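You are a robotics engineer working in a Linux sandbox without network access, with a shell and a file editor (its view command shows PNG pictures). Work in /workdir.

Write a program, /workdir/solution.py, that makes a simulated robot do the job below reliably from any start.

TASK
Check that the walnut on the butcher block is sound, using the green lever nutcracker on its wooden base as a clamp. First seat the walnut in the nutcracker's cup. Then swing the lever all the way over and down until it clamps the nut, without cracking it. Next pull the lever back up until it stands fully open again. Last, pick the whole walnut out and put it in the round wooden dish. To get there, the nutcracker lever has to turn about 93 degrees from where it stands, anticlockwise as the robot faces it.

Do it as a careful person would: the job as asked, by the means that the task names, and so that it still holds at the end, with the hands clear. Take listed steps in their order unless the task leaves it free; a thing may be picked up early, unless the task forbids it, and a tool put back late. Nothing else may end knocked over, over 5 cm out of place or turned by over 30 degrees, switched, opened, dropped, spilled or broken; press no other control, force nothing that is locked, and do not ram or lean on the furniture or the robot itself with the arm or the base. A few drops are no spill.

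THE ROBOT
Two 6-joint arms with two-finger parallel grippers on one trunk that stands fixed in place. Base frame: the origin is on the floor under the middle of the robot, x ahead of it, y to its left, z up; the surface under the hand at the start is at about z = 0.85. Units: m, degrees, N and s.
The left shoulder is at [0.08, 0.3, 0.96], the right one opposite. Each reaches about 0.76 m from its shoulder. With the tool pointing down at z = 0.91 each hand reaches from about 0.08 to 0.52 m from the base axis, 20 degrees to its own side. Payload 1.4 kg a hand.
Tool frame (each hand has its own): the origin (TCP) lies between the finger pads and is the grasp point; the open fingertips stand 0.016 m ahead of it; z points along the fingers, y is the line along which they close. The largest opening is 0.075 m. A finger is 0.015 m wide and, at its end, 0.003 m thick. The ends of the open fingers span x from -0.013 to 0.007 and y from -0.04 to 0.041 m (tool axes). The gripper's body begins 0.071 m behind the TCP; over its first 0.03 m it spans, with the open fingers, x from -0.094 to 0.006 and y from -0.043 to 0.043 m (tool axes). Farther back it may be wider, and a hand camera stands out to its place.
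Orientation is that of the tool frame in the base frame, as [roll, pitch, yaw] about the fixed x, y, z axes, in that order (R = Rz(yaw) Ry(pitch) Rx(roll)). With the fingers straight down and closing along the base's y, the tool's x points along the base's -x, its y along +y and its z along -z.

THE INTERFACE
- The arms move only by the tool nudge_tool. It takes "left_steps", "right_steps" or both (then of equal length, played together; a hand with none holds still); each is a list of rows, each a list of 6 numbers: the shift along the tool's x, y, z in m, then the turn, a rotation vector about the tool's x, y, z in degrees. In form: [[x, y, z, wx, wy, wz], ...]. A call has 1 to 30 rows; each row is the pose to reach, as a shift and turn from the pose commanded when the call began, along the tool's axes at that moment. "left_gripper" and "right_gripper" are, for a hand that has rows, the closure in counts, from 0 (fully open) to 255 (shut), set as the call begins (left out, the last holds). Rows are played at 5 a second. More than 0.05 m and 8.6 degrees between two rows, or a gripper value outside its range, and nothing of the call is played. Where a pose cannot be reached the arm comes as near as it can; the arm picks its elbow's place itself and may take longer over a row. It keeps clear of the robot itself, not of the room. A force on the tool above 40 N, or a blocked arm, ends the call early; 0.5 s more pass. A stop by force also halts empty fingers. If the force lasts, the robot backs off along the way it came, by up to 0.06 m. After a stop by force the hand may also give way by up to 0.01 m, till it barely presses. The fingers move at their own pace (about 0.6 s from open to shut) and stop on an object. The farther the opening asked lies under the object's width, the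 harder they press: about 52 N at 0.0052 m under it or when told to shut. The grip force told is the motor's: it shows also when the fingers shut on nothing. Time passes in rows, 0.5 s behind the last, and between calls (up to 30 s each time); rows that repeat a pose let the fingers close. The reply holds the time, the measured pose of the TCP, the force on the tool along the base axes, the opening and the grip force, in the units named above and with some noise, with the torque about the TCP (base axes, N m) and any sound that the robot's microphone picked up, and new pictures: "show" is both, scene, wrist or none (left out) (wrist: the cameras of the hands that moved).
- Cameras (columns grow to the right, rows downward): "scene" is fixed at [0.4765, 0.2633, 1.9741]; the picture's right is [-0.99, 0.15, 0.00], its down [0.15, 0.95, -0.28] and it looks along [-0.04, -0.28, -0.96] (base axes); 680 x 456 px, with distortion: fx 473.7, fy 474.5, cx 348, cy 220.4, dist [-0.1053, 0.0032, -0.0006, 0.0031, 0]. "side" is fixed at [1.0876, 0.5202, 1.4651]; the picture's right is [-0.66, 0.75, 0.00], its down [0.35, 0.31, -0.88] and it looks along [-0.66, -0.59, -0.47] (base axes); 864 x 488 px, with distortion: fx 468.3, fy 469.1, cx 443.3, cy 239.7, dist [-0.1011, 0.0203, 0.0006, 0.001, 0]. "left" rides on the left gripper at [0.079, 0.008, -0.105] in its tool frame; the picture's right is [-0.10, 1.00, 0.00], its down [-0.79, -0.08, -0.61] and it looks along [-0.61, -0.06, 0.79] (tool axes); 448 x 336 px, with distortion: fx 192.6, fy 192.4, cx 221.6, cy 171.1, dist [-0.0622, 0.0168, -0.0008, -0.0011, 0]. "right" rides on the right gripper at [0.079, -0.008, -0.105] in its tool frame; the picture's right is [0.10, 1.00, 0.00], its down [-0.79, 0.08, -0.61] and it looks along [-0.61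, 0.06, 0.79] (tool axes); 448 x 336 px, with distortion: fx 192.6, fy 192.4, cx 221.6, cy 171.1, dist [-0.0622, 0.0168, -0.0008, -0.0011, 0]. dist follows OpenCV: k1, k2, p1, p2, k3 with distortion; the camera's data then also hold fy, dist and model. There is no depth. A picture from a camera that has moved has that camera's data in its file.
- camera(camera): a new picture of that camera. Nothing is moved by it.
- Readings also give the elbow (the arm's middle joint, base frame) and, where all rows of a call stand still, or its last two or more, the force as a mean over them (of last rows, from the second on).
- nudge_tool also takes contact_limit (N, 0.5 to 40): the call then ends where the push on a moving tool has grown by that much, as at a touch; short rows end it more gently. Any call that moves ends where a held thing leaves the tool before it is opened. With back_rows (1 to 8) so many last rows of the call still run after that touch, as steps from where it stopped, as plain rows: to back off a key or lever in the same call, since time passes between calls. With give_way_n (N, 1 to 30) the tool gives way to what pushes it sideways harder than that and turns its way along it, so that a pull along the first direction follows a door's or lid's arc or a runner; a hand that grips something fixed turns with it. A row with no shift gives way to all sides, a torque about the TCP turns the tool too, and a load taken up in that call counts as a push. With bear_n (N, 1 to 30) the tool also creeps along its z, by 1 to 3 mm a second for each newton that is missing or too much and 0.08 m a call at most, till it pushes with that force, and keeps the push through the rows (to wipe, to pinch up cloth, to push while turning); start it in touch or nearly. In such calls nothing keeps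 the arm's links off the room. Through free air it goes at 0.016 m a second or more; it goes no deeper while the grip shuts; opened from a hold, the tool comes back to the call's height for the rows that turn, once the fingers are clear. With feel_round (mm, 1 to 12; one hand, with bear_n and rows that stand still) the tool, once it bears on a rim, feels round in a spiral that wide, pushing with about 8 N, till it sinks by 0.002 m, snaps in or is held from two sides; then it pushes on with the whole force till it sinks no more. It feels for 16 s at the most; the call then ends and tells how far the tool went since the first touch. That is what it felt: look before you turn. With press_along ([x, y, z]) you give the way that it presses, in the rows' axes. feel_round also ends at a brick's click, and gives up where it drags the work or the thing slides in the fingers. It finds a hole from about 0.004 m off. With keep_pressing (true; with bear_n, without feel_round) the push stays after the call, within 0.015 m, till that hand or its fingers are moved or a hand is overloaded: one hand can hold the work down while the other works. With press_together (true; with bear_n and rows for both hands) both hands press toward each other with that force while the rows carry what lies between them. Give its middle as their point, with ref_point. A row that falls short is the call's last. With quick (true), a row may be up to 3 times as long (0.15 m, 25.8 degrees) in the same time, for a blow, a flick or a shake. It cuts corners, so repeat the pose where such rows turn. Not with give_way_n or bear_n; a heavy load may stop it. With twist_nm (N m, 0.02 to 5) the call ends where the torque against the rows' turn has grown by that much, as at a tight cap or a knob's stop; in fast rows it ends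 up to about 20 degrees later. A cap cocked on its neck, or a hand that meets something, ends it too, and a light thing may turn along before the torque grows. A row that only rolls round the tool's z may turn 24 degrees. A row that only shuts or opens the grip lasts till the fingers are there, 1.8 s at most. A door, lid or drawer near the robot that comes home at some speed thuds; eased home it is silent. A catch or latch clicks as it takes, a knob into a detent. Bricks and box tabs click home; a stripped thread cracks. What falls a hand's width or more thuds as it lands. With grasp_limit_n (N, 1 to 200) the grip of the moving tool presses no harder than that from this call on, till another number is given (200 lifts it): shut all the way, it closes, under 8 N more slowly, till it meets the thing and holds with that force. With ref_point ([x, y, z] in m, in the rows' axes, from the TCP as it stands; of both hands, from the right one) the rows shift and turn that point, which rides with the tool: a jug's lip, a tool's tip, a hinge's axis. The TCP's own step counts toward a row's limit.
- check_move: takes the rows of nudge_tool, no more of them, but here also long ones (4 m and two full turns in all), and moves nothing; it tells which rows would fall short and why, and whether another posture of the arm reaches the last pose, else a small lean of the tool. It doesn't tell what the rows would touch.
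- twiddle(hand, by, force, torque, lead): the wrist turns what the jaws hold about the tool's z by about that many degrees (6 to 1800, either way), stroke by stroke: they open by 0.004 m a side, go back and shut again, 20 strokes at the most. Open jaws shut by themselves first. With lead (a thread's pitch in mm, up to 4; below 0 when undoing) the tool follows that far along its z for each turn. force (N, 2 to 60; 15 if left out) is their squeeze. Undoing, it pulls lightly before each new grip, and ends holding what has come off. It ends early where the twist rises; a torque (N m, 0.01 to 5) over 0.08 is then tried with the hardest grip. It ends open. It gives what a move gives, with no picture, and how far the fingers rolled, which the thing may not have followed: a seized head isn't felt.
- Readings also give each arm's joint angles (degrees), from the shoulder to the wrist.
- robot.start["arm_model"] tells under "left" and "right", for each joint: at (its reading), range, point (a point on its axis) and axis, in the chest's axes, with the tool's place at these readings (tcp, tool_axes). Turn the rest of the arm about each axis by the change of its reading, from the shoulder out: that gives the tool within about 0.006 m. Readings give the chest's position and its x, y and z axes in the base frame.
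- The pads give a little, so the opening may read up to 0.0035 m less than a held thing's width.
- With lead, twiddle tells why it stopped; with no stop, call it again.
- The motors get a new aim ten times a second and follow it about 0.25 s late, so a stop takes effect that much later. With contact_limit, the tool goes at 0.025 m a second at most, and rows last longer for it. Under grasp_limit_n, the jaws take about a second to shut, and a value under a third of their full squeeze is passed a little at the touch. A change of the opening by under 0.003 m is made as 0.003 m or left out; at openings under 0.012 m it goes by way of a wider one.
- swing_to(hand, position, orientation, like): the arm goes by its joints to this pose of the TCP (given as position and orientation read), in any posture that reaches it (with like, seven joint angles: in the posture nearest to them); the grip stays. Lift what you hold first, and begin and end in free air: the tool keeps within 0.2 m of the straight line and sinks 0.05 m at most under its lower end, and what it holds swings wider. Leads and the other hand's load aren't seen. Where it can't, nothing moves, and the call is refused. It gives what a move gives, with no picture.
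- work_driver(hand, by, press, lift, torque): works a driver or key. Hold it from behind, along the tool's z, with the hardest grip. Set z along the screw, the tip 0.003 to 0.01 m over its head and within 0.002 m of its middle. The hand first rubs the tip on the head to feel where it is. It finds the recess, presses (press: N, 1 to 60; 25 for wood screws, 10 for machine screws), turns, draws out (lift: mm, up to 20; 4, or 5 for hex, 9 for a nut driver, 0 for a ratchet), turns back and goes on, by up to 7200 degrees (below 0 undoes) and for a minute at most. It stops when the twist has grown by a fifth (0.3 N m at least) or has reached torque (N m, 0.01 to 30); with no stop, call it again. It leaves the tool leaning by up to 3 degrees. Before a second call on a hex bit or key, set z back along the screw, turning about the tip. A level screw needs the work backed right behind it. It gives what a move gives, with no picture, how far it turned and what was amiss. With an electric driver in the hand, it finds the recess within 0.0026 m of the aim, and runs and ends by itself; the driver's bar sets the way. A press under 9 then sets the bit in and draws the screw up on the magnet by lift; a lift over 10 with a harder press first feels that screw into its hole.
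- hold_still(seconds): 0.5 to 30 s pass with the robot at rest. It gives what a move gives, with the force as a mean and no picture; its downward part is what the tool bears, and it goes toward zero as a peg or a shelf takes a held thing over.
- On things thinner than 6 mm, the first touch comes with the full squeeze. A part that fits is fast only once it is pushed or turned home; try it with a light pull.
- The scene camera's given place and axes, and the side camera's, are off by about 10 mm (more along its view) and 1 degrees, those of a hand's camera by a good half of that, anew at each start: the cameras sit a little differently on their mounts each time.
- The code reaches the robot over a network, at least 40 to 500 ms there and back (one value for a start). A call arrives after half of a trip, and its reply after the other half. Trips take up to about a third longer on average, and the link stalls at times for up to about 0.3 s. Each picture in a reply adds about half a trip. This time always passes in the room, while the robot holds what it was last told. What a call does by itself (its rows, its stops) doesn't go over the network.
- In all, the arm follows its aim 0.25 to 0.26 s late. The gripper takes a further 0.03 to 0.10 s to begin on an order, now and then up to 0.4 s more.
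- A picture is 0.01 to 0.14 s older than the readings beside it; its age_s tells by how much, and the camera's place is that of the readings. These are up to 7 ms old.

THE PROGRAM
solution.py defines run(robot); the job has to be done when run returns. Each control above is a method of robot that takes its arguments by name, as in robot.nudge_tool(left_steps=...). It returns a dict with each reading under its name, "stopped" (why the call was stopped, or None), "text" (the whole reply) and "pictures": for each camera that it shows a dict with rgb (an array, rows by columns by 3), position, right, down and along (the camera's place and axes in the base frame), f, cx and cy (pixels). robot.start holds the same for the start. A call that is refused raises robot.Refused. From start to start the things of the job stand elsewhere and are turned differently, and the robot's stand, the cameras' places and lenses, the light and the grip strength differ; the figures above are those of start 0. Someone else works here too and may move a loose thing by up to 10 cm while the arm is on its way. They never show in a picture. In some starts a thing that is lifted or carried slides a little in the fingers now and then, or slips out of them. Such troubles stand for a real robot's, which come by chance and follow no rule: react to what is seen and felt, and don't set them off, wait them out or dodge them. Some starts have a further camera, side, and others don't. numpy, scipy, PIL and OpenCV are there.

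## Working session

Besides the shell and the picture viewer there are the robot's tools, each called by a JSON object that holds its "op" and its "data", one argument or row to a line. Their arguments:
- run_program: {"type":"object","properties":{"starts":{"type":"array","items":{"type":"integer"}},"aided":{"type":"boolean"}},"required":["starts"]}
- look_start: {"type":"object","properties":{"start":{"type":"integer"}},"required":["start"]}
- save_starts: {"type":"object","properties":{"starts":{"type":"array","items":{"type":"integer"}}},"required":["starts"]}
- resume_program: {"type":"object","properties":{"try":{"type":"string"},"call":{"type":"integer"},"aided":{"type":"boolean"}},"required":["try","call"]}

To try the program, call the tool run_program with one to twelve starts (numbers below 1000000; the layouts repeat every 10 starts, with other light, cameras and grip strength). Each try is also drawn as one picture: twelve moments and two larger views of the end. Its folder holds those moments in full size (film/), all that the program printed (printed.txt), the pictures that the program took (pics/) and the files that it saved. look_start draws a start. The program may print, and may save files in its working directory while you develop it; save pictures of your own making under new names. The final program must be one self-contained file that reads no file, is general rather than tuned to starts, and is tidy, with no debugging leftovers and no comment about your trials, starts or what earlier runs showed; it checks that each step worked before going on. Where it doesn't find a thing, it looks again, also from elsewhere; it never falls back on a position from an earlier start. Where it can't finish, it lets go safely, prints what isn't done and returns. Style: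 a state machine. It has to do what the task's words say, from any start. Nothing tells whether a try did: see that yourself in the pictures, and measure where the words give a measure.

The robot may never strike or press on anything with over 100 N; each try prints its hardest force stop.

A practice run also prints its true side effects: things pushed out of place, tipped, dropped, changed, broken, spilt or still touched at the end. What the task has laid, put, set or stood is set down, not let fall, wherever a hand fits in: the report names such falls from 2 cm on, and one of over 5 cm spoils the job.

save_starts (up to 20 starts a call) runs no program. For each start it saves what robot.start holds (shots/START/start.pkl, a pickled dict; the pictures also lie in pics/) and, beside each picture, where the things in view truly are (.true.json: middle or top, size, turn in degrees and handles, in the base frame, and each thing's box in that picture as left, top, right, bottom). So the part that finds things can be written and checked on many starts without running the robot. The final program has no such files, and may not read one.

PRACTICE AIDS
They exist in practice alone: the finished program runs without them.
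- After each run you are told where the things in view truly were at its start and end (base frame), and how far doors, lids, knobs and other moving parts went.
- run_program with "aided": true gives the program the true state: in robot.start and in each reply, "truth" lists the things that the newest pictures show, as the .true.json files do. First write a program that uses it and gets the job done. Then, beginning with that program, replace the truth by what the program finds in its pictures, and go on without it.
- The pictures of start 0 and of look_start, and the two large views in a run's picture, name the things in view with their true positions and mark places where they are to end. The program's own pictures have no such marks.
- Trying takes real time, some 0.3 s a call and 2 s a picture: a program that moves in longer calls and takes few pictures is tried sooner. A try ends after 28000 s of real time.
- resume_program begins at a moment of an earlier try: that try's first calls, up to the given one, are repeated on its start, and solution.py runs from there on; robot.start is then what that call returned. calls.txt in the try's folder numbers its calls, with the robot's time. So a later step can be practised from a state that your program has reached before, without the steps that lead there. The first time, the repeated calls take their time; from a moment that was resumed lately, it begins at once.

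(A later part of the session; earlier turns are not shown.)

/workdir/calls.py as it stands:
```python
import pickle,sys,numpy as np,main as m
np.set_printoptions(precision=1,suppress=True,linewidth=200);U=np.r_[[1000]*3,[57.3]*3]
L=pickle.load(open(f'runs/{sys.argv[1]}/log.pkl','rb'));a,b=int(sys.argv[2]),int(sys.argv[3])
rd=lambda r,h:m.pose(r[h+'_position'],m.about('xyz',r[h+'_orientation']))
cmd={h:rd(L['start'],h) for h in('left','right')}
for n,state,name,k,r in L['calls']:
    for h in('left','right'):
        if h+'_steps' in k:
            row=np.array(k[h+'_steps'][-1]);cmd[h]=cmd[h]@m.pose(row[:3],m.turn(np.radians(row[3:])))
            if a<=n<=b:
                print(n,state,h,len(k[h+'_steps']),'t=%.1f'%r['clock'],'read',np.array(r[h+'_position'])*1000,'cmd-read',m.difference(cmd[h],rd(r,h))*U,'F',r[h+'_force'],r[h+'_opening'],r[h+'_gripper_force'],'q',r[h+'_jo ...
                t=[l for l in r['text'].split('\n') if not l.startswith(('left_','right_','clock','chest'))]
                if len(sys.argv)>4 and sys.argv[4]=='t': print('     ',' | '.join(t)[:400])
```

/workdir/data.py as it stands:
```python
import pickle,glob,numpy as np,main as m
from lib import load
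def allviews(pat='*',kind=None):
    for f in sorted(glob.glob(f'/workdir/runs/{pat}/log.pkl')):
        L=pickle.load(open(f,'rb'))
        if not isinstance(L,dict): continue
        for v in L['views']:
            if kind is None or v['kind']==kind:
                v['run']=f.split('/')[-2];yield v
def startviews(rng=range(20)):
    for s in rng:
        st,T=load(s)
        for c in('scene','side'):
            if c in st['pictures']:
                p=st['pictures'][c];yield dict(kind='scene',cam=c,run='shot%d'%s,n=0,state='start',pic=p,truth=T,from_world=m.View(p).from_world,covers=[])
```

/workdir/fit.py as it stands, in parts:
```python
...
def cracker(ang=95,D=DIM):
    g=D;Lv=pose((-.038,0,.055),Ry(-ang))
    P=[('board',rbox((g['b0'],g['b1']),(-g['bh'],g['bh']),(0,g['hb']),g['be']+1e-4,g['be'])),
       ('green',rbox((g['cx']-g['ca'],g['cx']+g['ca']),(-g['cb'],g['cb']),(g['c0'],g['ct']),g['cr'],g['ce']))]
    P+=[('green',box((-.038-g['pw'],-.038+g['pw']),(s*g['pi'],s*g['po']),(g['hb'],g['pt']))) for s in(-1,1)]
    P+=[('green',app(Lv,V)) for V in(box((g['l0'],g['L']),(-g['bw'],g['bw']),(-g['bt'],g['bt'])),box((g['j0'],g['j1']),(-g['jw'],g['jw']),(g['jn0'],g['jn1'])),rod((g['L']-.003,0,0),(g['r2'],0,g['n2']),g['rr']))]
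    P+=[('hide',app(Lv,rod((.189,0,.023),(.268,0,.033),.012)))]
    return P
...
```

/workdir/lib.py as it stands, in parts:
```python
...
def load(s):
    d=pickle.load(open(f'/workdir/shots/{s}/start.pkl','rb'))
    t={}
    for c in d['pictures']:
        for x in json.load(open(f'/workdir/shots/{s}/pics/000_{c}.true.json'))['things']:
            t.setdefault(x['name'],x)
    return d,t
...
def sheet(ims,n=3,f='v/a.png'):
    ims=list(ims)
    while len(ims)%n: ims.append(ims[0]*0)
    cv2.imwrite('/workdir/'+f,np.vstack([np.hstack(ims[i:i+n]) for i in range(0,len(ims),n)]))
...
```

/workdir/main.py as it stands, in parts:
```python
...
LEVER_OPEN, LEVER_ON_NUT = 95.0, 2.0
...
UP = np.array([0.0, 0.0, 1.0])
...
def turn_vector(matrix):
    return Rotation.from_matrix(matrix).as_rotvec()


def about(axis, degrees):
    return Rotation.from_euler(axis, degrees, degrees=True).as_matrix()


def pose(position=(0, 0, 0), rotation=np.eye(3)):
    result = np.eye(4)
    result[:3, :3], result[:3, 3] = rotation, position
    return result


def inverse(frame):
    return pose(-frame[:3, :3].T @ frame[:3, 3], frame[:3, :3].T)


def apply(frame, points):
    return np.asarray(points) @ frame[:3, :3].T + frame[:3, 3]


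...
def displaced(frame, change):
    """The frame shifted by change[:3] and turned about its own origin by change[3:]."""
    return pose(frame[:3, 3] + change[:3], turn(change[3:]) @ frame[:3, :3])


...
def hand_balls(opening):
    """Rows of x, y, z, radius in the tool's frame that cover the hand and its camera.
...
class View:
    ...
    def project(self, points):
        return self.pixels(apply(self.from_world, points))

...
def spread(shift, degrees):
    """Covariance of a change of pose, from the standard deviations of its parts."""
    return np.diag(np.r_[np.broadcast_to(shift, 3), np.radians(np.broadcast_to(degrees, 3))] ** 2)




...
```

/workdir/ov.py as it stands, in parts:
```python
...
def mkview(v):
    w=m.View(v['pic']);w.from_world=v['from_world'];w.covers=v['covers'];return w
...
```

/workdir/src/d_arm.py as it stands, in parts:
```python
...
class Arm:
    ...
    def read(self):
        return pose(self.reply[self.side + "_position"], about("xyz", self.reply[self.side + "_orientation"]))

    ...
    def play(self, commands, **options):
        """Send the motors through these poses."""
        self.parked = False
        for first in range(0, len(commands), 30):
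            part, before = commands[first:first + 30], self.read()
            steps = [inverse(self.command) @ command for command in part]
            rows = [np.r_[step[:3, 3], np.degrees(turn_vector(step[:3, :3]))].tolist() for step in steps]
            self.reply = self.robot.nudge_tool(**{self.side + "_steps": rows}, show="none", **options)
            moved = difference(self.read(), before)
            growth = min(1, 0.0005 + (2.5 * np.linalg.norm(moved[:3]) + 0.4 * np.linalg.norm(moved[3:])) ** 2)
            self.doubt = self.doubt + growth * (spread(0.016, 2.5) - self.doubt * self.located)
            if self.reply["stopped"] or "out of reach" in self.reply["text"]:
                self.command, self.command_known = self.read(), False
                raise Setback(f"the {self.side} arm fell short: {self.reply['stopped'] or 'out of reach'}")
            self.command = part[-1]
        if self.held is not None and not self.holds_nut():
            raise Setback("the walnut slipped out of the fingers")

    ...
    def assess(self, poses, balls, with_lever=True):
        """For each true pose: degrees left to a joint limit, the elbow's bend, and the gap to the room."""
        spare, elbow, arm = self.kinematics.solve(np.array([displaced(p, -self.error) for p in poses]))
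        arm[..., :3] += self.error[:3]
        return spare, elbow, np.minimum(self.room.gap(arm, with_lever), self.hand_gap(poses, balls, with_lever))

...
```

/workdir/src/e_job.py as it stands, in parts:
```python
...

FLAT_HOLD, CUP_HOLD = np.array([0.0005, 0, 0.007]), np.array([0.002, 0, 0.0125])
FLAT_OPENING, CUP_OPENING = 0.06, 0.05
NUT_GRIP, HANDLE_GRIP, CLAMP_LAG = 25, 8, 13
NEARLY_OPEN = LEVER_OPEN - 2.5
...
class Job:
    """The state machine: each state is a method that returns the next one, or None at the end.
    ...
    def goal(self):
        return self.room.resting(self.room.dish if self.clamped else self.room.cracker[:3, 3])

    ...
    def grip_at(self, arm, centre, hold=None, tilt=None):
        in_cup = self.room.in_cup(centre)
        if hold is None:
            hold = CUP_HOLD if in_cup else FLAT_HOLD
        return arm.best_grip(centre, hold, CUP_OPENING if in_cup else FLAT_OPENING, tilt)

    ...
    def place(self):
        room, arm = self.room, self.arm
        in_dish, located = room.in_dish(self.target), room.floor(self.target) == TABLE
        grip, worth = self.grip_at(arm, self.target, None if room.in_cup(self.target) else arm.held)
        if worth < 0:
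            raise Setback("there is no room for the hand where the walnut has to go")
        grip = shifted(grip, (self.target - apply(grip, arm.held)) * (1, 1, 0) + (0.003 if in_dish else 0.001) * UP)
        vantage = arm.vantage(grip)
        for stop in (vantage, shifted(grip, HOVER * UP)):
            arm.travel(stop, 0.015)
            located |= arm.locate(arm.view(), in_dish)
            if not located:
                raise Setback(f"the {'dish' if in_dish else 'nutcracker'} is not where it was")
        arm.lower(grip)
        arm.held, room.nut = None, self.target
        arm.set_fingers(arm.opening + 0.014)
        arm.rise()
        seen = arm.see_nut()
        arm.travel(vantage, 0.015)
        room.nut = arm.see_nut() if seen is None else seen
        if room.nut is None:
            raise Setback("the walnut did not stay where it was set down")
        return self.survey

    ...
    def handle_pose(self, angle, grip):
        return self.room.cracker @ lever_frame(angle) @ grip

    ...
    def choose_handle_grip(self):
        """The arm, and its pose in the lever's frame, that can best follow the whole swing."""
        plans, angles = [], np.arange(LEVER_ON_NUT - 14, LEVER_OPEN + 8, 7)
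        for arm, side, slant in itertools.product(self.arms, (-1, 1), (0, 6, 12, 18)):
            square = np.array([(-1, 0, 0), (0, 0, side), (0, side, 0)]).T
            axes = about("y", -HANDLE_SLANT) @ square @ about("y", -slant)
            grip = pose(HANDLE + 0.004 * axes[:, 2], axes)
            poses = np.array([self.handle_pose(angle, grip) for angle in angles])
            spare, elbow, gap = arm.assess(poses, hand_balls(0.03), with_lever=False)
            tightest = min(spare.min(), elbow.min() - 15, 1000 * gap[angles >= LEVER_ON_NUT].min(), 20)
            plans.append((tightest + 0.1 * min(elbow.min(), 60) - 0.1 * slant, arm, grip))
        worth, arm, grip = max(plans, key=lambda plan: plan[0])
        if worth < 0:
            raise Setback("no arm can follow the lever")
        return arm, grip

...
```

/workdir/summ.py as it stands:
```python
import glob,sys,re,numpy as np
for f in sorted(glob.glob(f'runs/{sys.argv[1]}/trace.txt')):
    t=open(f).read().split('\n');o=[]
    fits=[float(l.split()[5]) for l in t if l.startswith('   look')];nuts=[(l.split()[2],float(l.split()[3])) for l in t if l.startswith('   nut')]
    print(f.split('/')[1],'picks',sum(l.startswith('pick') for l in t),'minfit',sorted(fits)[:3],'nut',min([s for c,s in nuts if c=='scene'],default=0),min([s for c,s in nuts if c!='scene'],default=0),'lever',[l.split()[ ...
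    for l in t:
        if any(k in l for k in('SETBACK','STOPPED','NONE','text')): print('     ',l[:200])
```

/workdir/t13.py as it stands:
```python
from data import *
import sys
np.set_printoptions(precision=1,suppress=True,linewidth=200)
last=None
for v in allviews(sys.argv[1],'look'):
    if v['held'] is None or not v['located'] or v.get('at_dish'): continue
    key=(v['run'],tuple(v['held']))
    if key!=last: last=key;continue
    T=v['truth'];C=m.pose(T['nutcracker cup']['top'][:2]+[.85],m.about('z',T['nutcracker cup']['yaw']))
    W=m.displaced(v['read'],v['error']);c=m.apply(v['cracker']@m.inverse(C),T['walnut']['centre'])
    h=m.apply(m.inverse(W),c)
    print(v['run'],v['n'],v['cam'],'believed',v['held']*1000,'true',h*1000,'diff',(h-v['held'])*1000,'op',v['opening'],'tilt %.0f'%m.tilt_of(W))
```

```bash
cd /workdir && python summ.py '014_*'; python t13.py '014_*' | cut -c1-200; python t28.py '014_*' | cut -c1-250; grep -n -B7 -A7 SETBACK runs/014_start47/trace.txt | cut -c1-200
```

```text
014_start1050 picks 3 minfit [0.46, 0.54, 0.6] nut 0.76 0.73 lever ['95.0', '95.0', '94.9', '95.0'] ['-12.0/2.2', '101.0/97.1']
014_start154 picks 3 minfit [0.58, 0.65, 0.67] nut 0.67 0.87 lever ['94.8', '95.0', '94.9', '95.0'] ['-14.0/0.8', '99.0/94.4']
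014_start43 picks 3 minfit [0.47, 0.61, 0.61] nut 0.57 0.71 lever ['94.9', '95.0', '94.8', '95.0'] ['-12.0/1.6', '101.0/96.4']
014_start44 picks 3 minfit [0.51, 0.53, 0.59] nut 0.78 0.79 lever ['94.9', '94.9', '94.9', '94.8'] ['-10.0/3.4', '99.0/95.5']
014_start47 picks 4 minfit [0.58, 0.67, 0.67] nut 0.71 0.87 lever ['94.9', '94.9', '94.8', '94.9'] ['-10.0/3.0', '99.0/95.9']
         SETBACK the walnut or its goal is out of reach
014_start48 picks 3 minfit [0.59, 0.65, 0.66] nut 0.68 0.85 lever ['94.9', '94.9', '94.9', '94.9'] ['-12.0/1.0', '99.0/95.6']
014_start1050 28 left believed [ 0.2 -0.   5.5] true [-7.5  0.  18. ] diff [-7.7  0.  12.5] op 0.0345 tilt 44
014_start1050 93 left believed [ 1.8 -0.  11. ] true [ 3.7 -0.6  8.6] diff [ 1.9 -0.6 -2.5] op 0.0351 tilt 23
014_start154 29 left believed [0.3 0.  5.9] true [-0.5  0.3  6.7] diff [-0.8  0.3  0.8] op 0.0317 tilt 44
014_start154 97 left believed [ 1.  -0.  11.5] true [ 2.7  1.  10.8] diff [ 1.7  1.  -0.7] op 0.0306 tilt 27
014_start43 30 left believed [-1.8  0.   6.2] true [-2.   1.1  6.7] diff [-0.2  1.1  0.5] op 0.0333 tilt 48
014_start43 96 left believed [ 1.1  0.  11.2] true [ 0.9 -0.2 12.7] diff [-0.2 -0.2  1.5] op 0.0328 tilt 32
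014_start44 29 left believed [-1.6  0.   5.7] true [-0.4  0.8  5.2] diff [ 1.2  0.8 -0.4] op 0.033 tilt 48
014_start44 95 left believed [ 0.3 -0.  12.3] true [-0.4  0.1 11.7] diff [-0.6  0.1 -0.5] op 0.0325 tilt 27
014_start47 31 left believed [ 0.9 -0.   5.5] true [-1.4 -0.4  5.1] diff [-2.2 -0.4 -0.4] op 0.0299 tilt 48
014_start47 96 left believed [ 2.2  0.  14.6] true [ 2.5 -0.1 16. ] diff [ 0.2 -0.1  1.4] op 0.0302 tilt 28
014_start48 36 left believed [-0.1 -0.   5.9] true [ 0.3 -0.   0.5] diff [ 0.4 -0.  -5.4] op 0.0299 tilt 45
014_start48 104 left believed [ 3.5  0.  12.4] true [ 4.4 -0.3 11. ] diff [ 0.9 -0.3 -1.4] op 0.0313 tilt 23
art1050 pick tilt 47 hd  -1 op 34 nut t  0>  2 | place tilt 43 hd -74 F   1  [-13.  -2.  40.] y  90 t  4 -> [-10.  -2.  37.] y  91 t  1
tart154 pick tilt 42 hd -11 op 32 nut t  0>  1 | place tilt 44 hd -75 F  -0  [-1. -1. 43.] y  58 t  1 -> [-1.  0. 37.] y  58 t  0
start43 pick tilt 46 hd  -3 op 33 nut t  0>  1 | place tilt 47 hd -71 F   1  [ 0.  0. 44.] y  72 t  2 -> [ 0.  0. 37.] y  72 t  0
start44 pick tilt 42 hd -19 op 33 nut t  0>  1 | place tilt 47 hd -71 F   1  [ 1.  0. 43.] y  70 t  4 -> [10. -3. 38.] y  76 t 36
start47 pick tilt 44 hd  -8 op 30 nut t  0>  0 | place tilt 45 hd -72 F   1  [-3.  1. 46.] y  36 t  1 -> [-3.  1. 37.] y  36 t  0
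start48 pick tilt 47 hd -25 op 30 nut t  0>  0 | place tilt 45 hd -76 F  -1  [ 3.  4. 43.] y 168 t  3 -> [ 4.  4. 37.] y 168 t  0
1-mode none
2-prepare call 0 t=0.0 nut None true [0.395, 0.267, 0.865] lever 95.0
3-survey call 6 t=7.4 nut None true [0.395, 0.267, 0.865] lever 95.0
4-   cracker 7 scene [ -6.2 -10.2  -0.4]
5-   nut 7 scene 0.71 [ 0.5603 -0.1013  0.8812] [ 171.9 -357.9   16.2]
6-decide call 7 t=7.4 nut [ 0.5603 -0.1013  0.8812] true [0.395, 0.267, 0.865] lever 95.0
7-pick call 7 t=7.4 nut [ 0.5603 -0.1013  0.8812] true [0.395, 0.267, 0.865] lever 95.0
8:   SETBACK the walnut or its goal is out of reach
9-recover call 7 t=7.4 nut None true [0.395, 0.267, 0.865] lever 95.0
10-survey call 7 t=7.4 nut None true [0.395, 0.267, 0.865] lever 95.0
11-   cracker 8 scene [ -6.1 -10.   -0.1]
12-   nut 8 scene 0.74 [0.3898 0.2557 0.8645] [ 0.2 -1.6 -0.5]
13-decide call 8 t=7.4 nut [0.3898 0.2557 0.8645] true [0.395, 0.267, 0.865] lever 95.0
14-pick call 8 t=7.4 nut [0.3898 0.2557 0.8645] true [0.395, 0.267, 0.865] lever 95.0
15-   look 11 left fit 231 0.83  err [-17.3 -17.8  12.8  -4.4  -0.4   2.6] sd [2.5 3.4 3.6 0.7 0.9 1. ]
```

```bash
cd /workdir && sed -n 3,32p runs/014_start1050/trace.txt | cut -c1-220; echo; sed -n 3,32p runs/014_start48/trace.txt | cut -c1-220;  python ov.py 014_start1050 10 14 17 25 28
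```

```text
survey call 6 t=9.2 nut None true [0.589, 0.304, 0.865] lever 95.0
   cracker 7 scene [-2.5 -5.2  1.7]
   nut 7 scene 0.88 [0.5789 0.2981 0.8645] [ 2.1 -2.  -0.5]
decide call 7 t=9.2 nut [0.5789 0.2981 0.8645] true [0.589, 0.304, 0.865] lever 95.0
pick call 7 t=9.2 nut [0.5789 0.2981 0.8645] true [0.589, 0.304, 0.865] lever 95.0
   look 10 left fit 269 0.84  err [-2.4 -0.8 -8.1  0.6  2.7  1.4] sd [1.5 2.8 1.8 0.4 0.6 0.7]
   lever seen 95.00002192142644
   look 14 left fit 79 0.91  err [-5.8 -3.2 -9.5 -1.3  2.5  2.8] sd [10.2  7.9 10.1  1.5  2.   1.5]
   nut 14 left 0.94 [0.5784 0.3013 0.8645] [ 1.7  1.2 -0.5]
   sight err [ -2.8  -5.7 -12.6  -1.2   2.3   2.8] nut [0.5786 0.2988 0.8645] [ 1.8 -1.3 -0.5]
   look 17 left fit 53 0.61 | 50 0.61  err [-6.6 -4.4 -8.  -1.3  2.5  2.7] sd [7.4 4.7 3.8 1.2 1.7 1.5]
   nut 17 left 0.88 [0.5826 0.3012 0.8645] [ 5.9  0.9 -0.5]
   sight err [-4.3 -5.7 -9.7 -1.7  2.6  2.5] nut [0.5795 0.2998 0.8645] [ 2.7 -0.3 -0.5]
   settle 19 calls 1 miss [-0.5 -0.   1.   0.1  0.1  0.2] lead [-0.5  1.5 -6. ] F [-0.2, -0.1, 2.4] op 0.06 nut [0.589, 0.304, 0.865]
   settle 22 calls 1 miss [-1.4  0.7  1.9 -0.  -0.2  0. ] lead [ 2.3  0.7 12.6] F [-0.8, 0.4, -2.7] op 0.0345 nut [0.591, 0.307, 0.893]
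place call 22 t=42.5 nut [0.5795 0.2998 0.8645] true [0.591, 0.307, 0.893] lever 95.0
   look 25 left fit 109 0.65 | 109 0.67  err [-5.  11.6 -6.2 -1.5  1.9  1.3] sd [1.4 2.6 1.5 0.7 0.7 0.7]
   look 28 left fit 113 0.60 | 125 0.63  err [-2.6 11.5 -5.7 -1.2  2.1  1.6] sd [0.9 1.2 0.8 0.5 0.5 0.6]
   settle 30 calls 2 miss [ 1.2 -0.1  7.  -0.6 -0.8 -0.3] lead [ 1.4 -2.2 12.1] F [2.3, -0.4, -1.7] op 0.0345 nut [0.542, -0.044, 0.902]
   look 35 left fit 103 0.54 | 120 0.64  err [-2.3 11.2 -6.3 -1.   2.1  1.6] sd [0.8 1.1 0.8 0.5 0.5 0.5]
   nut 35 left 0.86 [ 0.5401 -0.0503  0.8865] [ 0.2 -5.2 -0.5]
   settle 37 calls 1 miss [ 2.  -0.4  3.  -0.  -0.3  0.1] lead [ 2.  -0.4 11.1] F [3.6, -2.7, -0.6] op 0.0485 nut [0.542, -0.04, 0.887]
survey call 37 t=69.9 nut [ 0.5401 -0.0503  0.8865] true [0.542, -0.04, 0.887] lever 95.0
   cracker 39 scene [-2.7 -5.2  1.6]
   nut 39 scene 0.80 [ 0.5414 -0.0446  0.8865] [ 1.8  0.5 -0.5]
decide call 39 t=74.5 nut [ 0.5414 -0.0446  0.8865] true [0.542, -0.04, 0.887] lever 95.0
take_handle call 39 t=74.5 nut [ 0.5414 -0.0446  0.8865] true [0.542, -0.04, 0.887] lever 95.0
   look 42 right fit 243 0.81  err [  0.4 -11.2  -3.9   0.8   1.1   3. ] sd [2.2 1.4 2.4 0.3 0.8 0.6]
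   lever seen 95.03280193972374
   settle 45 calls 1 miss [-0.   0.1 -1.3  0.2  0.3  0. ] lead [ 1.6 -2.9 -4.7] F [-0.2, 0.0, 2.0] op 0.075 nut [0.542, -0.04, 0.887]

survey call 6 t=6.8 nut None true [0.59, 0.255, 0.865] lever 95.0
   cracker 7 scene [-21.3  12.6   1. ]
   nut 7 scene 0.78 [0.5618 0.2741 0.8645] [-1.6  5.6 -0.5]
decide call 7 t=6.8 nut [0.5618 0.2741 0.8645] true [0.59, 0.255, 0.865] lever 95.0
pick call 7 t=6.8 nut [0.5618 0.2741 0.8645] true [0.59, 0.255, 0.865] lever 95.0
   look 10 left fit 246 0.87  err [-16.7  13.1  -5.7   3.    1.3   2. ] sd [1.9 4.5 2.  0.6 0.7 1. ]
   lever seen 94.9081705379826
   look 14 left fit 47 0.94  err [-21.6  11.8  -9.4   2.4   1.6   1.3] sd [10.1  2.1 12.5  1.5  2.5  0.9]
   nut 14 left 0.92 [0.5654 0.2666 0.8645] [ 1.8 -1.9 -0.5]
   sight err [-30.4  11.1   1.2   2.2   1.9   1.5] nut [0.5647 0.2706 0.8645] [ 1.2  2.1 -0.5]
   look 17 left fit 74 0.59 | 77 0.58  err [-28.4  13.7  -4.9   1.5   1.9   1.5] sd [6.2 5.1 2.7 0.5 1.3 1. ]
   nut 17 left 0.89 [0.5718 0.2667 0.8645] [ 8.1 -1.9 -0.5]
   sight err [-28.3  14.2  -5.5   1.4   2.4   1.5] nut [0.567  0.2695 0.8645] [ 3.4  1.  -0.5]
   settle 19 calls 1 miss [ 0.5 -1.  -1.1 -0.1  0.   0.1] lead [ 0.5 -1.   7.3] F [2.7, 0.8, -0.3] op 0.06 nut [0.59, 0.255, 0.865]
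   look 21 left fit 76 0.67 | 59 0.61  err [-27.8  14.3  -5.5   1.3   2.3   1.7] sd [5.6 4.4 2.7 0.5 1.  0.9]
   nut 21 left 0.92 [0.5697 0.2652 0.8645] [ 6.  -3.3 -0.5]
   sight err [-28.8  15.8  -5.1   1.4   2.5   1.9] nut [0.5679 0.2672 0.8645] [ 4.3 -1.4 -0.5]
   settle 23 calls 2 miss [-0.5 -0.5 -5.3 -0.1  1.   0.1] lead [-1.  -1.5 -8.5] F [0.5, 0.1, 1.8] op 0.06 nut [0.59, 0.255, 0.865]
   settle 27 calls 3 miss [ 0.1 -0.5  1.6  0.  -0.1 -0. ] lead [ 0.1 -1.4 -0.4] F [-0.9, -0.2, -0.1] op 0.06 nut [0.59, 0.255, 0.865]
   settle 30 calls 1 miss [ 0.5 -0.1 -0.6 -0.  -0.1 -0. ] lead [ 2.6 -0.1  9.7] F [-2.9, 0.1, -3.5] op 0.0299 nut [0.59, 0.256, 0.895]
place call 30 t=40.6 nut [0.5679 0.2672 0.8645] true [0.59, 0.256, 0.895] lever 95.0
   look 33 left fit 118 0.73  err [-19.3  23.6  -8.8   0.6   0.5   0.5] sd [1.2 1.8 1.1 0.6 0.6 0.6]
   look 36 left fit 126 0.69 | 115 0.63  err [-18.8  20.9  -9.3   0.6   0.2   1. ] sd [0.8 1.  0.8 0.5 0.5 0.5]
   settle 37 calls 1 miss [ 0.4  0.8  0.8 -0.2 -0.2 -0.1] lead [-0.1 -1.9 -5.4] F [-6.9, 3.8, -2.3] op 0.0299 nut [0.538, -0.027, 0.916]
   settle 41 calls 3 miss [ 1.2 -0.1  3.6  0.1 -0.3  0.1] lead [ 1.2 -1.3 13.1] F [-0.1, 0.5, -2.0] op 0.0299 nut [0.536, -0.027, 0.893]
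   look 45 left fit 106 0.65 | 111 0.67  err [-19.8  20.6  -9.3   0.5  -0.    1.3] sd [0.7 1.  0.8 0.5 0.4 0.5]
   nut 45 left 0.94 [ 0.5153 -0.0098  0.8865] [ 0.7  3.6 -0.5]
survey call 46 t=60.0 nut [ 0.5153 -0.0098  0.8865] true [0.536, -0.026, 0.887] lever 95.0
   cracker 48 scene [-20.1  12.4   1.4]
   nut 48 scene 0.89 [ 0.5171 -0.0135  0.8865] [ 1.3  0.1 -0.5]
```

```bash
cd /workdir && cat > t35.py <<'E'
from data import *
import sys,itertools
np.set_printoptions(precision=1,suppress=True,linewidth=200);U=np.r_[[1000]*3,[57.3]*3]
R=[]
for run,G in itertools.groupby(allviews(sys.argv[1],'look'),lambda v:v['run']):
    G=list(G);k=next(i for i,v in enumerate(G) if v['held'] is not None)
    ov,hov=G[0],G[k-1];v=G[k+1] if G[k+1]['located'] else G[k]
    T=v['truth'];C=m.pose(T['nutcracker cup']['top'][:2]+[.85],m.about('z',T['nutcracker cup']['yaw']))
    W=m.displaced(v['read'],v['error']);c=m.apply(v['cracker']@m.inverse(C),T['walnut']['centre'])
    h=m.apply(m.inverse(W),c);d=(h-v['held'])
    Wp=m.displaced(hov['read'],hov['error']);dz=-(Wp[:3,:3]@d)[2]*1000;df=np.linalg.norm((Wp[:3,:3]@d)[:2])*1000*np.sign(d[2])
    zb=G[k]['error0'][2]*1000
    reach=lambda x:np.hypot(x['read'][0,3]-.08,x['read'][1,3]-.3)
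    print(run,'ov',ov['error']*U,'zb %.1f ztrue %.1f fwd %.1f zcup %.1f'%(zb,zb+dz,df,v['error'][2]*1000),'reach %.2f %.2f'%(reach(ov),reach(hov)),'sdz %.1f'%(1000*hov['doubt'][2,2]**.5),'true-ov %.1f'%(zb+dz-ov['error'][2]*1000))
    R.append((zb+dz-ov['error'][2]*1000,reach(hov)-reach(ov),dz))
R=np.array(R);p=np.polyfit(R[:,1],R[:,0],1);print(R.mean(0),R.std(0),p,(R[:,0]-np.polyval(p,R[:,1])).std())
E
python t35.py '01[0134]_start*'
```

```text
010_start40 ov [ -1.9 -18.6  -8.7   1.1   3.    1. ] zb -10.0 ztrue -9.7 fwd 5.3 zcup -8.2 reach 0.44 0.50 sdz 3.1 true-ov -1.0
010_start41 ov [-30.3  -9.6  10.4  -3.2  -0.9   0.1] zb 10.5 ztrue 11.7 fwd -1.5 zcup 10.1 reach 0.48 0.46 sdz 2.0 true-ov 1.3
010_start42 ov [ -8.7   4.5 -12.4   1.3   2.9   0.4] zb -11.2 ztrue -10.5 fwd -1.4 zcup -9.8 reach 0.42 0.32 sdz 3.3 true-ov 1.9
010_start45 ov [ 13.8 -12.8  -3.2   0.5   0.5   0.5] zb -3.4 ztrue -2.5 fwd 1.9 zcup -4.2 reach 0.48 0.32 sdz 4.0 true-ov 0.7
011_start1050 ov [-2.  -0.6 -9.6  0.5  2.5  1.2] zb -8.3 ztrue -5.5 fwd 7.0 zcup -6.4 reach 0.43 0.50 sdz 2.6 true-ov 4.1
011_start2061 ov [-3.8 -3.2  9.3 -3.3 -1.3  0.2] zb 9.6 ztrue 11.4 fwd 1.3 zcup 9.3 reach 0.49 0.46 sdz 2.3 true-ov 2.2
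011_start3072 ov [ -9.1 -11.1 -11.6   1.2   2.7   1.1] zb -11.0 ztrue -10.6 fwd 1.0 zcup -8.4 reach 0.43 0.32 sdz 3.1 true-ov 1.0
011_start4083 ov [-1.5 -3.3  4.1 -0.  -0.8  0.5] zb 3.8 ztrue 4.9 fwd 5.0 zcup 0.7 reach 0.46 0.43 sdz 6.2 true-ov 0.8
011_start43 ov [-10.8   3.9   7.8   0.1   0.    0.7] zb 4.1 ztrue 6.5 fwd 8.0 zcup 2.5 reach 0.45 0.43 sdz 2.8 true-ov -1.3
011_start44 ov [-10.1 -24.    6.7   0.4  -1.6   1.5] zb 5.6 ztrue 6.5 fwd 1.4 zcup 2.7 reach 0.43 0.32 sdz 4.4 true-ov -0.2
011_start46 ov [-1.8 -7.3 13.7 -0.4 -3.7  1.2] zb 11.9 ztrue 12.7 fwd 0.2 zcup 5.0 reach 0.43 0.38 sdz 2.3 true-ov -1.0
011_start47 ov [-15.9 -17.1  12.8  -4.5  -0.2   2.2] zb 14.2 ztrue 10.3 fwd -2.4 zcup 5.4 reach 0.43 0.32 sdz 4.3 true-ov -2.4
011_start48 ov [-18.3  12.5  -6.3   2.9   1.    2. ] zb -6.3 ztrue -6.7 fwd 2.2 zcup -8.1 reach 0.40 0.50 sdz 2.0 true-ov -0.4
011_start49 ov [-7.2 -0.5 -1.2  3.   0.3 -0.1] zb -1.1 ztrue -1.7 fwd -2.2 zcup -3.9 reach 0.42 0.48 sdz 1.6 true-ov -0.5
011_start5094 ov [ 1.6 -4.4  5.2  0.5 -1.6 -0.9] zb 4.1 ztrue 3.3 fwd -2.6 zcup 0.1 reach 0.43 0.33 sdz 3.1 true-ov -1.9
011_start6105 ov [ 2.6 -4.7  0.9  0.9  1.5 -0.3] zb -1.1 ztrue -1.4 fwd 4.9 zcup -3.7 reach 0.47 0.32 sdz 4.7 true-ov -2.3
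013_start154 ov [13.   9.4  6.5  0.3 -1.7  0.4] zb 4.5 ztrue 4.6 fwd -0.3 zcup 0.5 reach 0.43 0.33 sdz 3.1 true-ov -1.9
014_start1050 ov [-2.4 -0.8 -8.1  0.6  2.7  1.4] zb -9.7 ztrue -5.7 fwd 14.1 zcup -5.7 reach 0.43 0.50 sdz 3.8 true-ov 2.4
014_start154 ov [12.8 10.2  5.4  0.4 -1.7  0.4] zb 3.7 ztrue 3.8 fwd 1.2 zcup 0.2 reach 0.43 0.33 sdz 3.1 true-ov -1.6
014_start43 ov [-10.4   4.    5.6  -0.3  -0.4   0.5] zb 4.6 ztrue 4.8 fwd 1.2 zcup 1.7 reach 0.45 0.43 sdz 2.8 true-ov -0.8
014_start44 ov [-10.  -23.3   6.7   0.4  -1.6   1.4] zb 5.2 ztrue 5.7 fwd -1.4 zcup 1.7 reach 0.43 0.33 sdz 4.1 true-ov -1.0
014_start47 ov [-17.3 -17.8  12.8  -4.4  -0.4   2.6] zb 13.1 ztrue 11.1 fwd -1.2 zcup 5.6 reach 0.43 0.32 sdz 4.2 true-ov -1.6
014_start48 ov [-16.7  13.1  -5.7   3.    1.3   2. ] zb -5.1 ztrue -8.7 fwd -4.0 zcup -9.3 reach 0.40 0.51 sdz 2.7 true-ov -3.0
[-0.3 -0.   0.3] [1.8 0.1 1.7] [ 4.9 -0.1] 1.7098791101969035
```

```bash
cd /workdir && python - <<'E'
import pickle,cv2,numpy as np,main as m
from lib import sheet
from ov import mkview
ims=[]
for run,ns in (('014_start1050',(14,17,28)),('014_start48',(14,21,36))):
    L=pickle.load(open(f'runs/{run}/log.pkl','rb'))
    for v in L['views']:
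        if v['kind']=='look' and v['n'] in ns:
            w=mkview(v);c=w.project(v['nut'] if v['held'] is None else m.apply(m.displaced(v['read'],v['error']),v['held']))
            x,y=int(c[0])-56,max(0,int(c[1])-56)
            im=cv2.resize(v['pic']['rgb'][y:y+112,x:x+112,::-1],None,fx=4,fy=4,interpolation=cv2.INTER_CUBIC)
            if v.get('seen') is not None:
                p=(w.project(v['seen'])-[x,y]+.5)*4;cv2.drawMarker(im,tuple(int(a) for a in p),(0,255,0),0,10)
            if v['held'] is not None: cv2.drawMarker(im,tuple(int(a) for a in (c-[x,y]+.5)*4),(0,0,255),0,10)
            ims.append(im)
sheet(ims,3)
E
```

```text
(no output)
```

View /workdir/v/a.png

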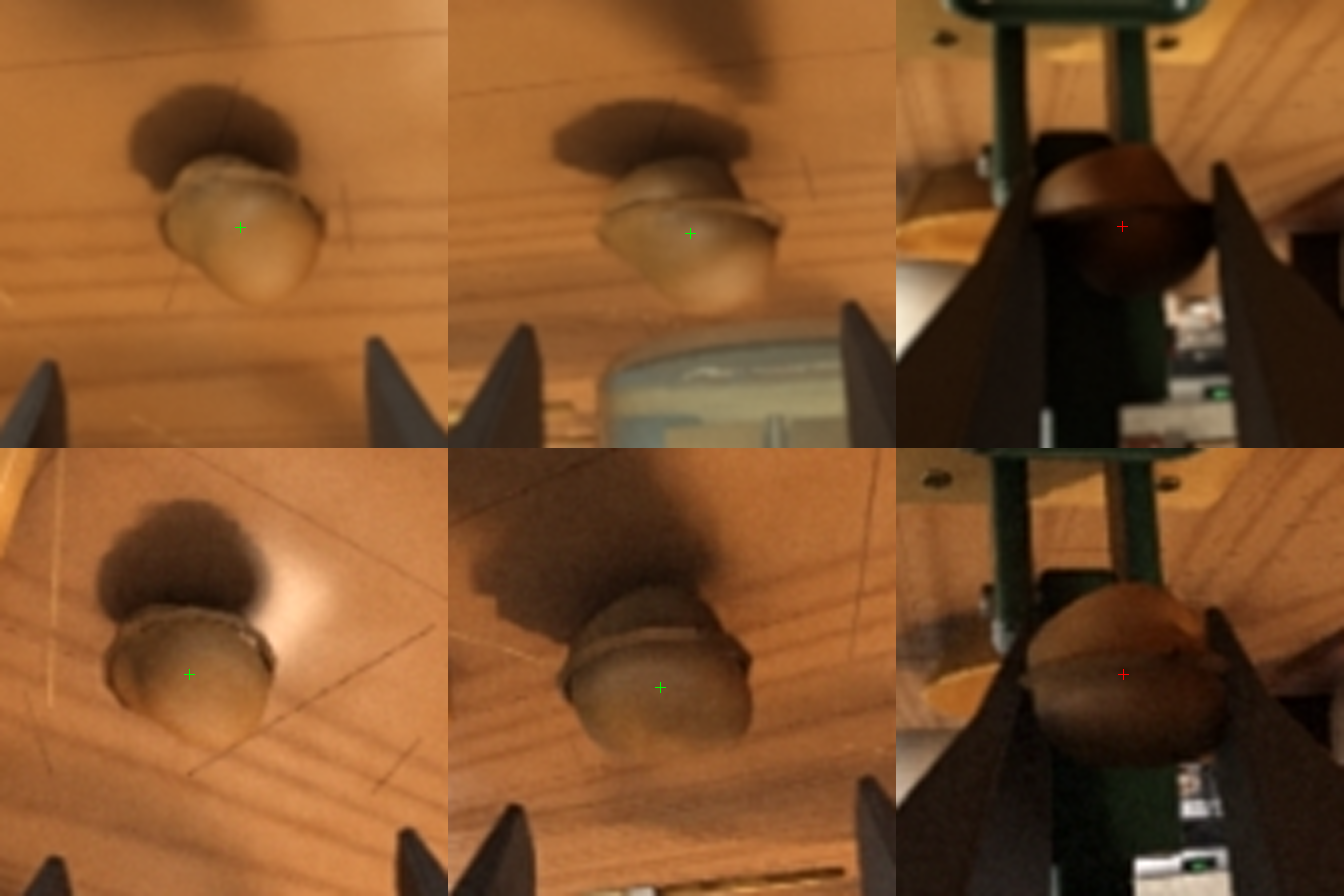

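```bash
cd /workdir && python - <<'E'
import pickle,numpy as np,main as m
for run,n,w in (('014_start1050',28,45.5),('014_start48',36,51)):
    L=pickle.load(open(f'runs/{run}/log.pkl','rb'))
    v=[v for v in L['views'] if v['kind']=='look' and v['n']==n][0]
    f=v['pic']['f'];print(f,v['opening'],f*(v['opening']+.001)/w,m.apply(v['mount'],v['held']),m.inverse(v['mount'])[:3,3])
E
python calls.py 014_start1050 15 30; python calls.py 014_start47 84 96
```

```text
192.6 0.0345 0.1502703296703297 [ 0.00032829 -0.00067757  0.14294567] [ 0.08630525  0.00861899 -0.1082897 ]
192.6 0.0299 0.1166929411764706 [ 0.00050064 -0.00614512  0.13318079] [ 0.07638988  0.00686625 -0.10307691]
15 pick left 5 t=29.8 read [578.  303.5 906.6] cmd-read [-1.1  1.1  5.9  0.1 -1.1 -0.3] F [8.9, 0.7, 0.3] 0.06 0.0 q 
16 pick left 2 t=31.2 read [577.9 303.6 906.2] cmd-read [-1.   1.   6.3  0.1 -1.1 -0.3] F [5.2, -1.0, -0.4] 0.06 0.0 q 
18 pick left 7 t=34.5 read [579.7 304.  886.5] cmd-read [-0.4  1.5 -6.9  0.4  0.5  0.1] F [-3.5, -1.1, 1.8] 0.06 0.0 q 
19 pick left 2 t=35.8 read [579.8 305.5 878.6] cmd-read [-0.5  1.5 -6.   0.4  0.5  0.2] F [-0.2, -0.1, 2.4] 0.06 0.2 q 
20 pick left 6 t=39.0 read [580.1 307.  878.2] cmd-read [-0.8 -0.  -5.6  0.1  0.7  0.2] F [-0.3, 0.1, 1.3] 0.0345 21.7 q 
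21 pick left 5 t=40.9 read [576.4 307.3 897.5] cmd-read [ 3.7 -0.3 10.7  0.1 -1.2  0. ] F [-0.7, -0.5, -3.1] 0.0345 21.8 q 
22 pick left 3 t=42.5 read [581.5 306.3 906.3] cmd-read [ 2.3  0.7 12.6  0.1 -1.4  0. ] F [-0.8, 0.4, -2.7] 0.0345 22.1 q 
23 place left 23 t=48.4 read [515.8   1.  964.3] cmd-read [ 0.  -2.  -1.7 -0.   0.4 -0.7] F [-9.3, 3.8, -4.2] 0.0345 21.7 q 
24 place left 2 t=49.8 read [516.    1.  964.3] cmd-read [-0.2 -2.  -1.7 -0.1  0.5 -0.5] F [-6.0, 2.8, -2.5] 0.0345 21.1 q 
26 place left 5 t=52.7 read [542.8 -41.1 939.2] cmd-read [-1.3 -2.2 -5.1  0.5  0.6  0.3] F [-11.1, 6.6, -4.2] 0.0345 21.8 q 
27 place left 2 t=54.1 read [542.8 -41.2 939.3] cmd-read [-1.3 -2.1 -5.2  0.6  0.7  0.3] F [-7.2, 4.1, -2.3] 0.0345 21.7 q 
29 place left 4 t=56.9 read [537.6 -43.3 913.3] cmd-read [ 0.3 -2.   5.1 -0.2 -0.6  0.1] F [6.8, -3.2, 0.9] 0.0345 21.8 q 
30 place left 3 t=58.4 read [538.  -43.1 916.6] cmd-read [ 1.4 -2.2 12.1 -0.8 -1.4 -0.3] F [2.3, -0.4, -1.7] 0.0345 21.7 q 
85 pick left 4 t=147.2 read [544.9 -19.9 910.2] cmd-read [ 1.1 -2.8 -7.  -0.   0.1 -0.4] F [-1.4, 2.0, 0.7] 0.0499 0.0 q 
86 pick left 3 t=148.5 read [545.3 -20.6 893.7] cmd-read [ 1.5 -1.2 -1.6 -0.  -0.2 -0. ] F [0.9, -0.3, -0.5] 0.0499 0.0 q 
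87 pick left 6 t=151.4 read [545.3 -20.8 893.7] cmd-read [ 1.5 -1.  -1.6 -0.1 -0.3 -0. ] F [-0.9, 1.0, -0.4] 0.0302 21.0 q 
88 pick left 4 t=152.8 read [544.1 -19.8 913.2] cmd-read [ 1.2 -1.  10.5 -0.4 -0.8 -0. ] F [-0.4, 0.2, -2.6] 0.0302 21.4 q 
89 pick left 3 t=154.1 read [544.  -19.8 920.3] cmd-read [ 1.3 -1.  13.9 -0.7 -1.4  0. ] F [1.4, 0.2, -2.9] 0.0302 21.0 q 
90 pick left 2 t=155.2 read [544.3 -19.8 927.4] cmd-read [ 1.  -1.  10.2 -0.5 -0.9 -0. ] F [3.2, -1.4, 0.2] 0.0302 21.0 q 
91 place left 10 t=158.2 read [546.1  82.2 948.5] cmd-read [ 2.2  1.4 -1.6 -0.   0.3  0.7] F [-10.4, 3.9, -3.5] 0.0302 20.5 q 
92 place left 2 t=159.3 read [546.2  82.1 948.7] cmd-read [ 2.1  1.5 -1.8 -0.   0.3  0.8] F [-4.3, 1.8, -0.9] 0.0302 20.9 q 
94 place left 3 t=161.1 read [544.2  88.6 925.2] cmd-read [ 0.4  1.4 -2.9 -0.1  0.1  0. ] F [4.2, -2.1, 1.6] 0.0302 20.1 q 
95 place left 2 t=162.2 read [544.2  88.7 925.1] cmd-read [ 0.4  1.3 -2.8 -0.1  0.1  0. ] F [3.3, -2.0, 1.4] 0.0302 21.2 q 
```

```bash
cd /workdir && python - <<'E'
def sub(f,a,b):
    s=open(f).read();assert s.count(a)==1,(f,a,s.count(a));open(f,'w').write(s.replace(a,b))
e='src/e_job.py'
sub(e,'FLAT_HOLD, CUP_HOLD = np.array([0.0005, 0, 0.007]), np.array([0.002, 0, 0.0125])\n',
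 '# Where the walnut\'s middle sits in the tool\'s frame: for a steep grip, for a slanting one that\n# takes it to the cup, and for one with the fingertips just over the cup\'s rim.\n'
 'STEEP_HOLD, SLANT_HOLD, CUP_HOLD = np.array([(-0.001, 0, 0.008), (0.003, 0, 0.0055), (0.0025, 0, 0.012)])\n')
sub(e,'CLAMP_LAG = 25, 8, 13','CLAMP_LAG = 25, 8, 18')
sub(e,'''            hold = CUP_HOLD if in_cup else FLAT_HOLD
''','''            hold = CUP_HOLD if in_cup else STEEP_HOLD if tilt is None else SLANT_HOLD
''')
sub(e,'''self.room.dish if self.clamped else self.room.cracker[:3, 3])''','''self.room.dish if self.clamped else apply(self.room.cracker, (0.003, 0, 0)))''')
sub(e,'(0.003 if in_dish else 0.001) * UP','0.003 * in_dish * UP')
sub(e,'np.arange(LEVER_ON_NUT - 14, LEVER_OPEN + 8, 7)','np.arange(LEVER_ON_NUT - 21, LEVER_OPEN + 8, 7)')
sub('src/d_arm.py','(spread(0.016, 2.5) - self.doubt * self.located)','(spread((0.016, 0.016, 0.007), 2.5) - self.doubt * self.located)')
E
sh build.sh; python - <<'E'
import pickle,glob,numpy as np,main as m,itertools
for f in sorted(glob.glob('runs/01[14]_start*/log.pkl'))[::2]:
    L=pickle.load(open(f,'rb'));v=[v for v in L['views'] if v['state']=='take_handle' and v['kind']=='look'][0]
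    class R: start=L['start']
    j=m.Job(R);j.room.cracker=v['cracker'];j.room.dish=v['dish']
    try: arm,grip=j.choose_handle_grip()
    except m.Setback as e: print(f,e);continue
    A=np.arange(-19,103,7);s,e,g=arm.assess(np.array([j.handle_pose(a,grip) for a in A]),m.hand_balls(.03),False)
    print(f.split('/')[1],arm.side,np.degrees(m.turn_vector(grip[:3,:3])).round(),s.min().round(),e.min().round(),e[:3].round(),(g[:4]*1000).round())
E
```

```text
011_start1050 right [ -11.  113. -116.] 19.0 73.0 [73. 73. 74.] [-51. -16.   3.  27.]
011_start3072 right [ -11.  113. -116.] 19.0 77.0 [77. 78. 79.] [-51. -16.   3.  27.]
011_start43 right [ -11.  113. -116.] 19.0 85.0 [85. 86. 87.] [-51. -16.   3.  27.]
011_start46 right [ -11.  113. -116.] 19.0 66.0 [66. 66. 68.] [-51. -16.   3.  27.]
011_start48 right [ -11.  113. -116.] 20.0 70.0 [70. 70. 71.] [-51. -16.   3.  27.]
011_start5094 right [ -11.  113. -116.] 19.0 66.0 [66. 66. 68.] [-51. -16.   3.  27.]
014_start1050 right [ -11.  113. -116.] 19.0 72.0 [72. 73. 74.] [-51. -16.   3.  27.]
014_start43 right [ -11.  113. -116.] 19.0 85.0 [85. 86. 87.] [-51. -16.   3.  27.]
014_start47 right [ -11.  113. -116.] 19.0 72.0 [72. 72. 73.] [-51. -16.   3.  27.]
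```

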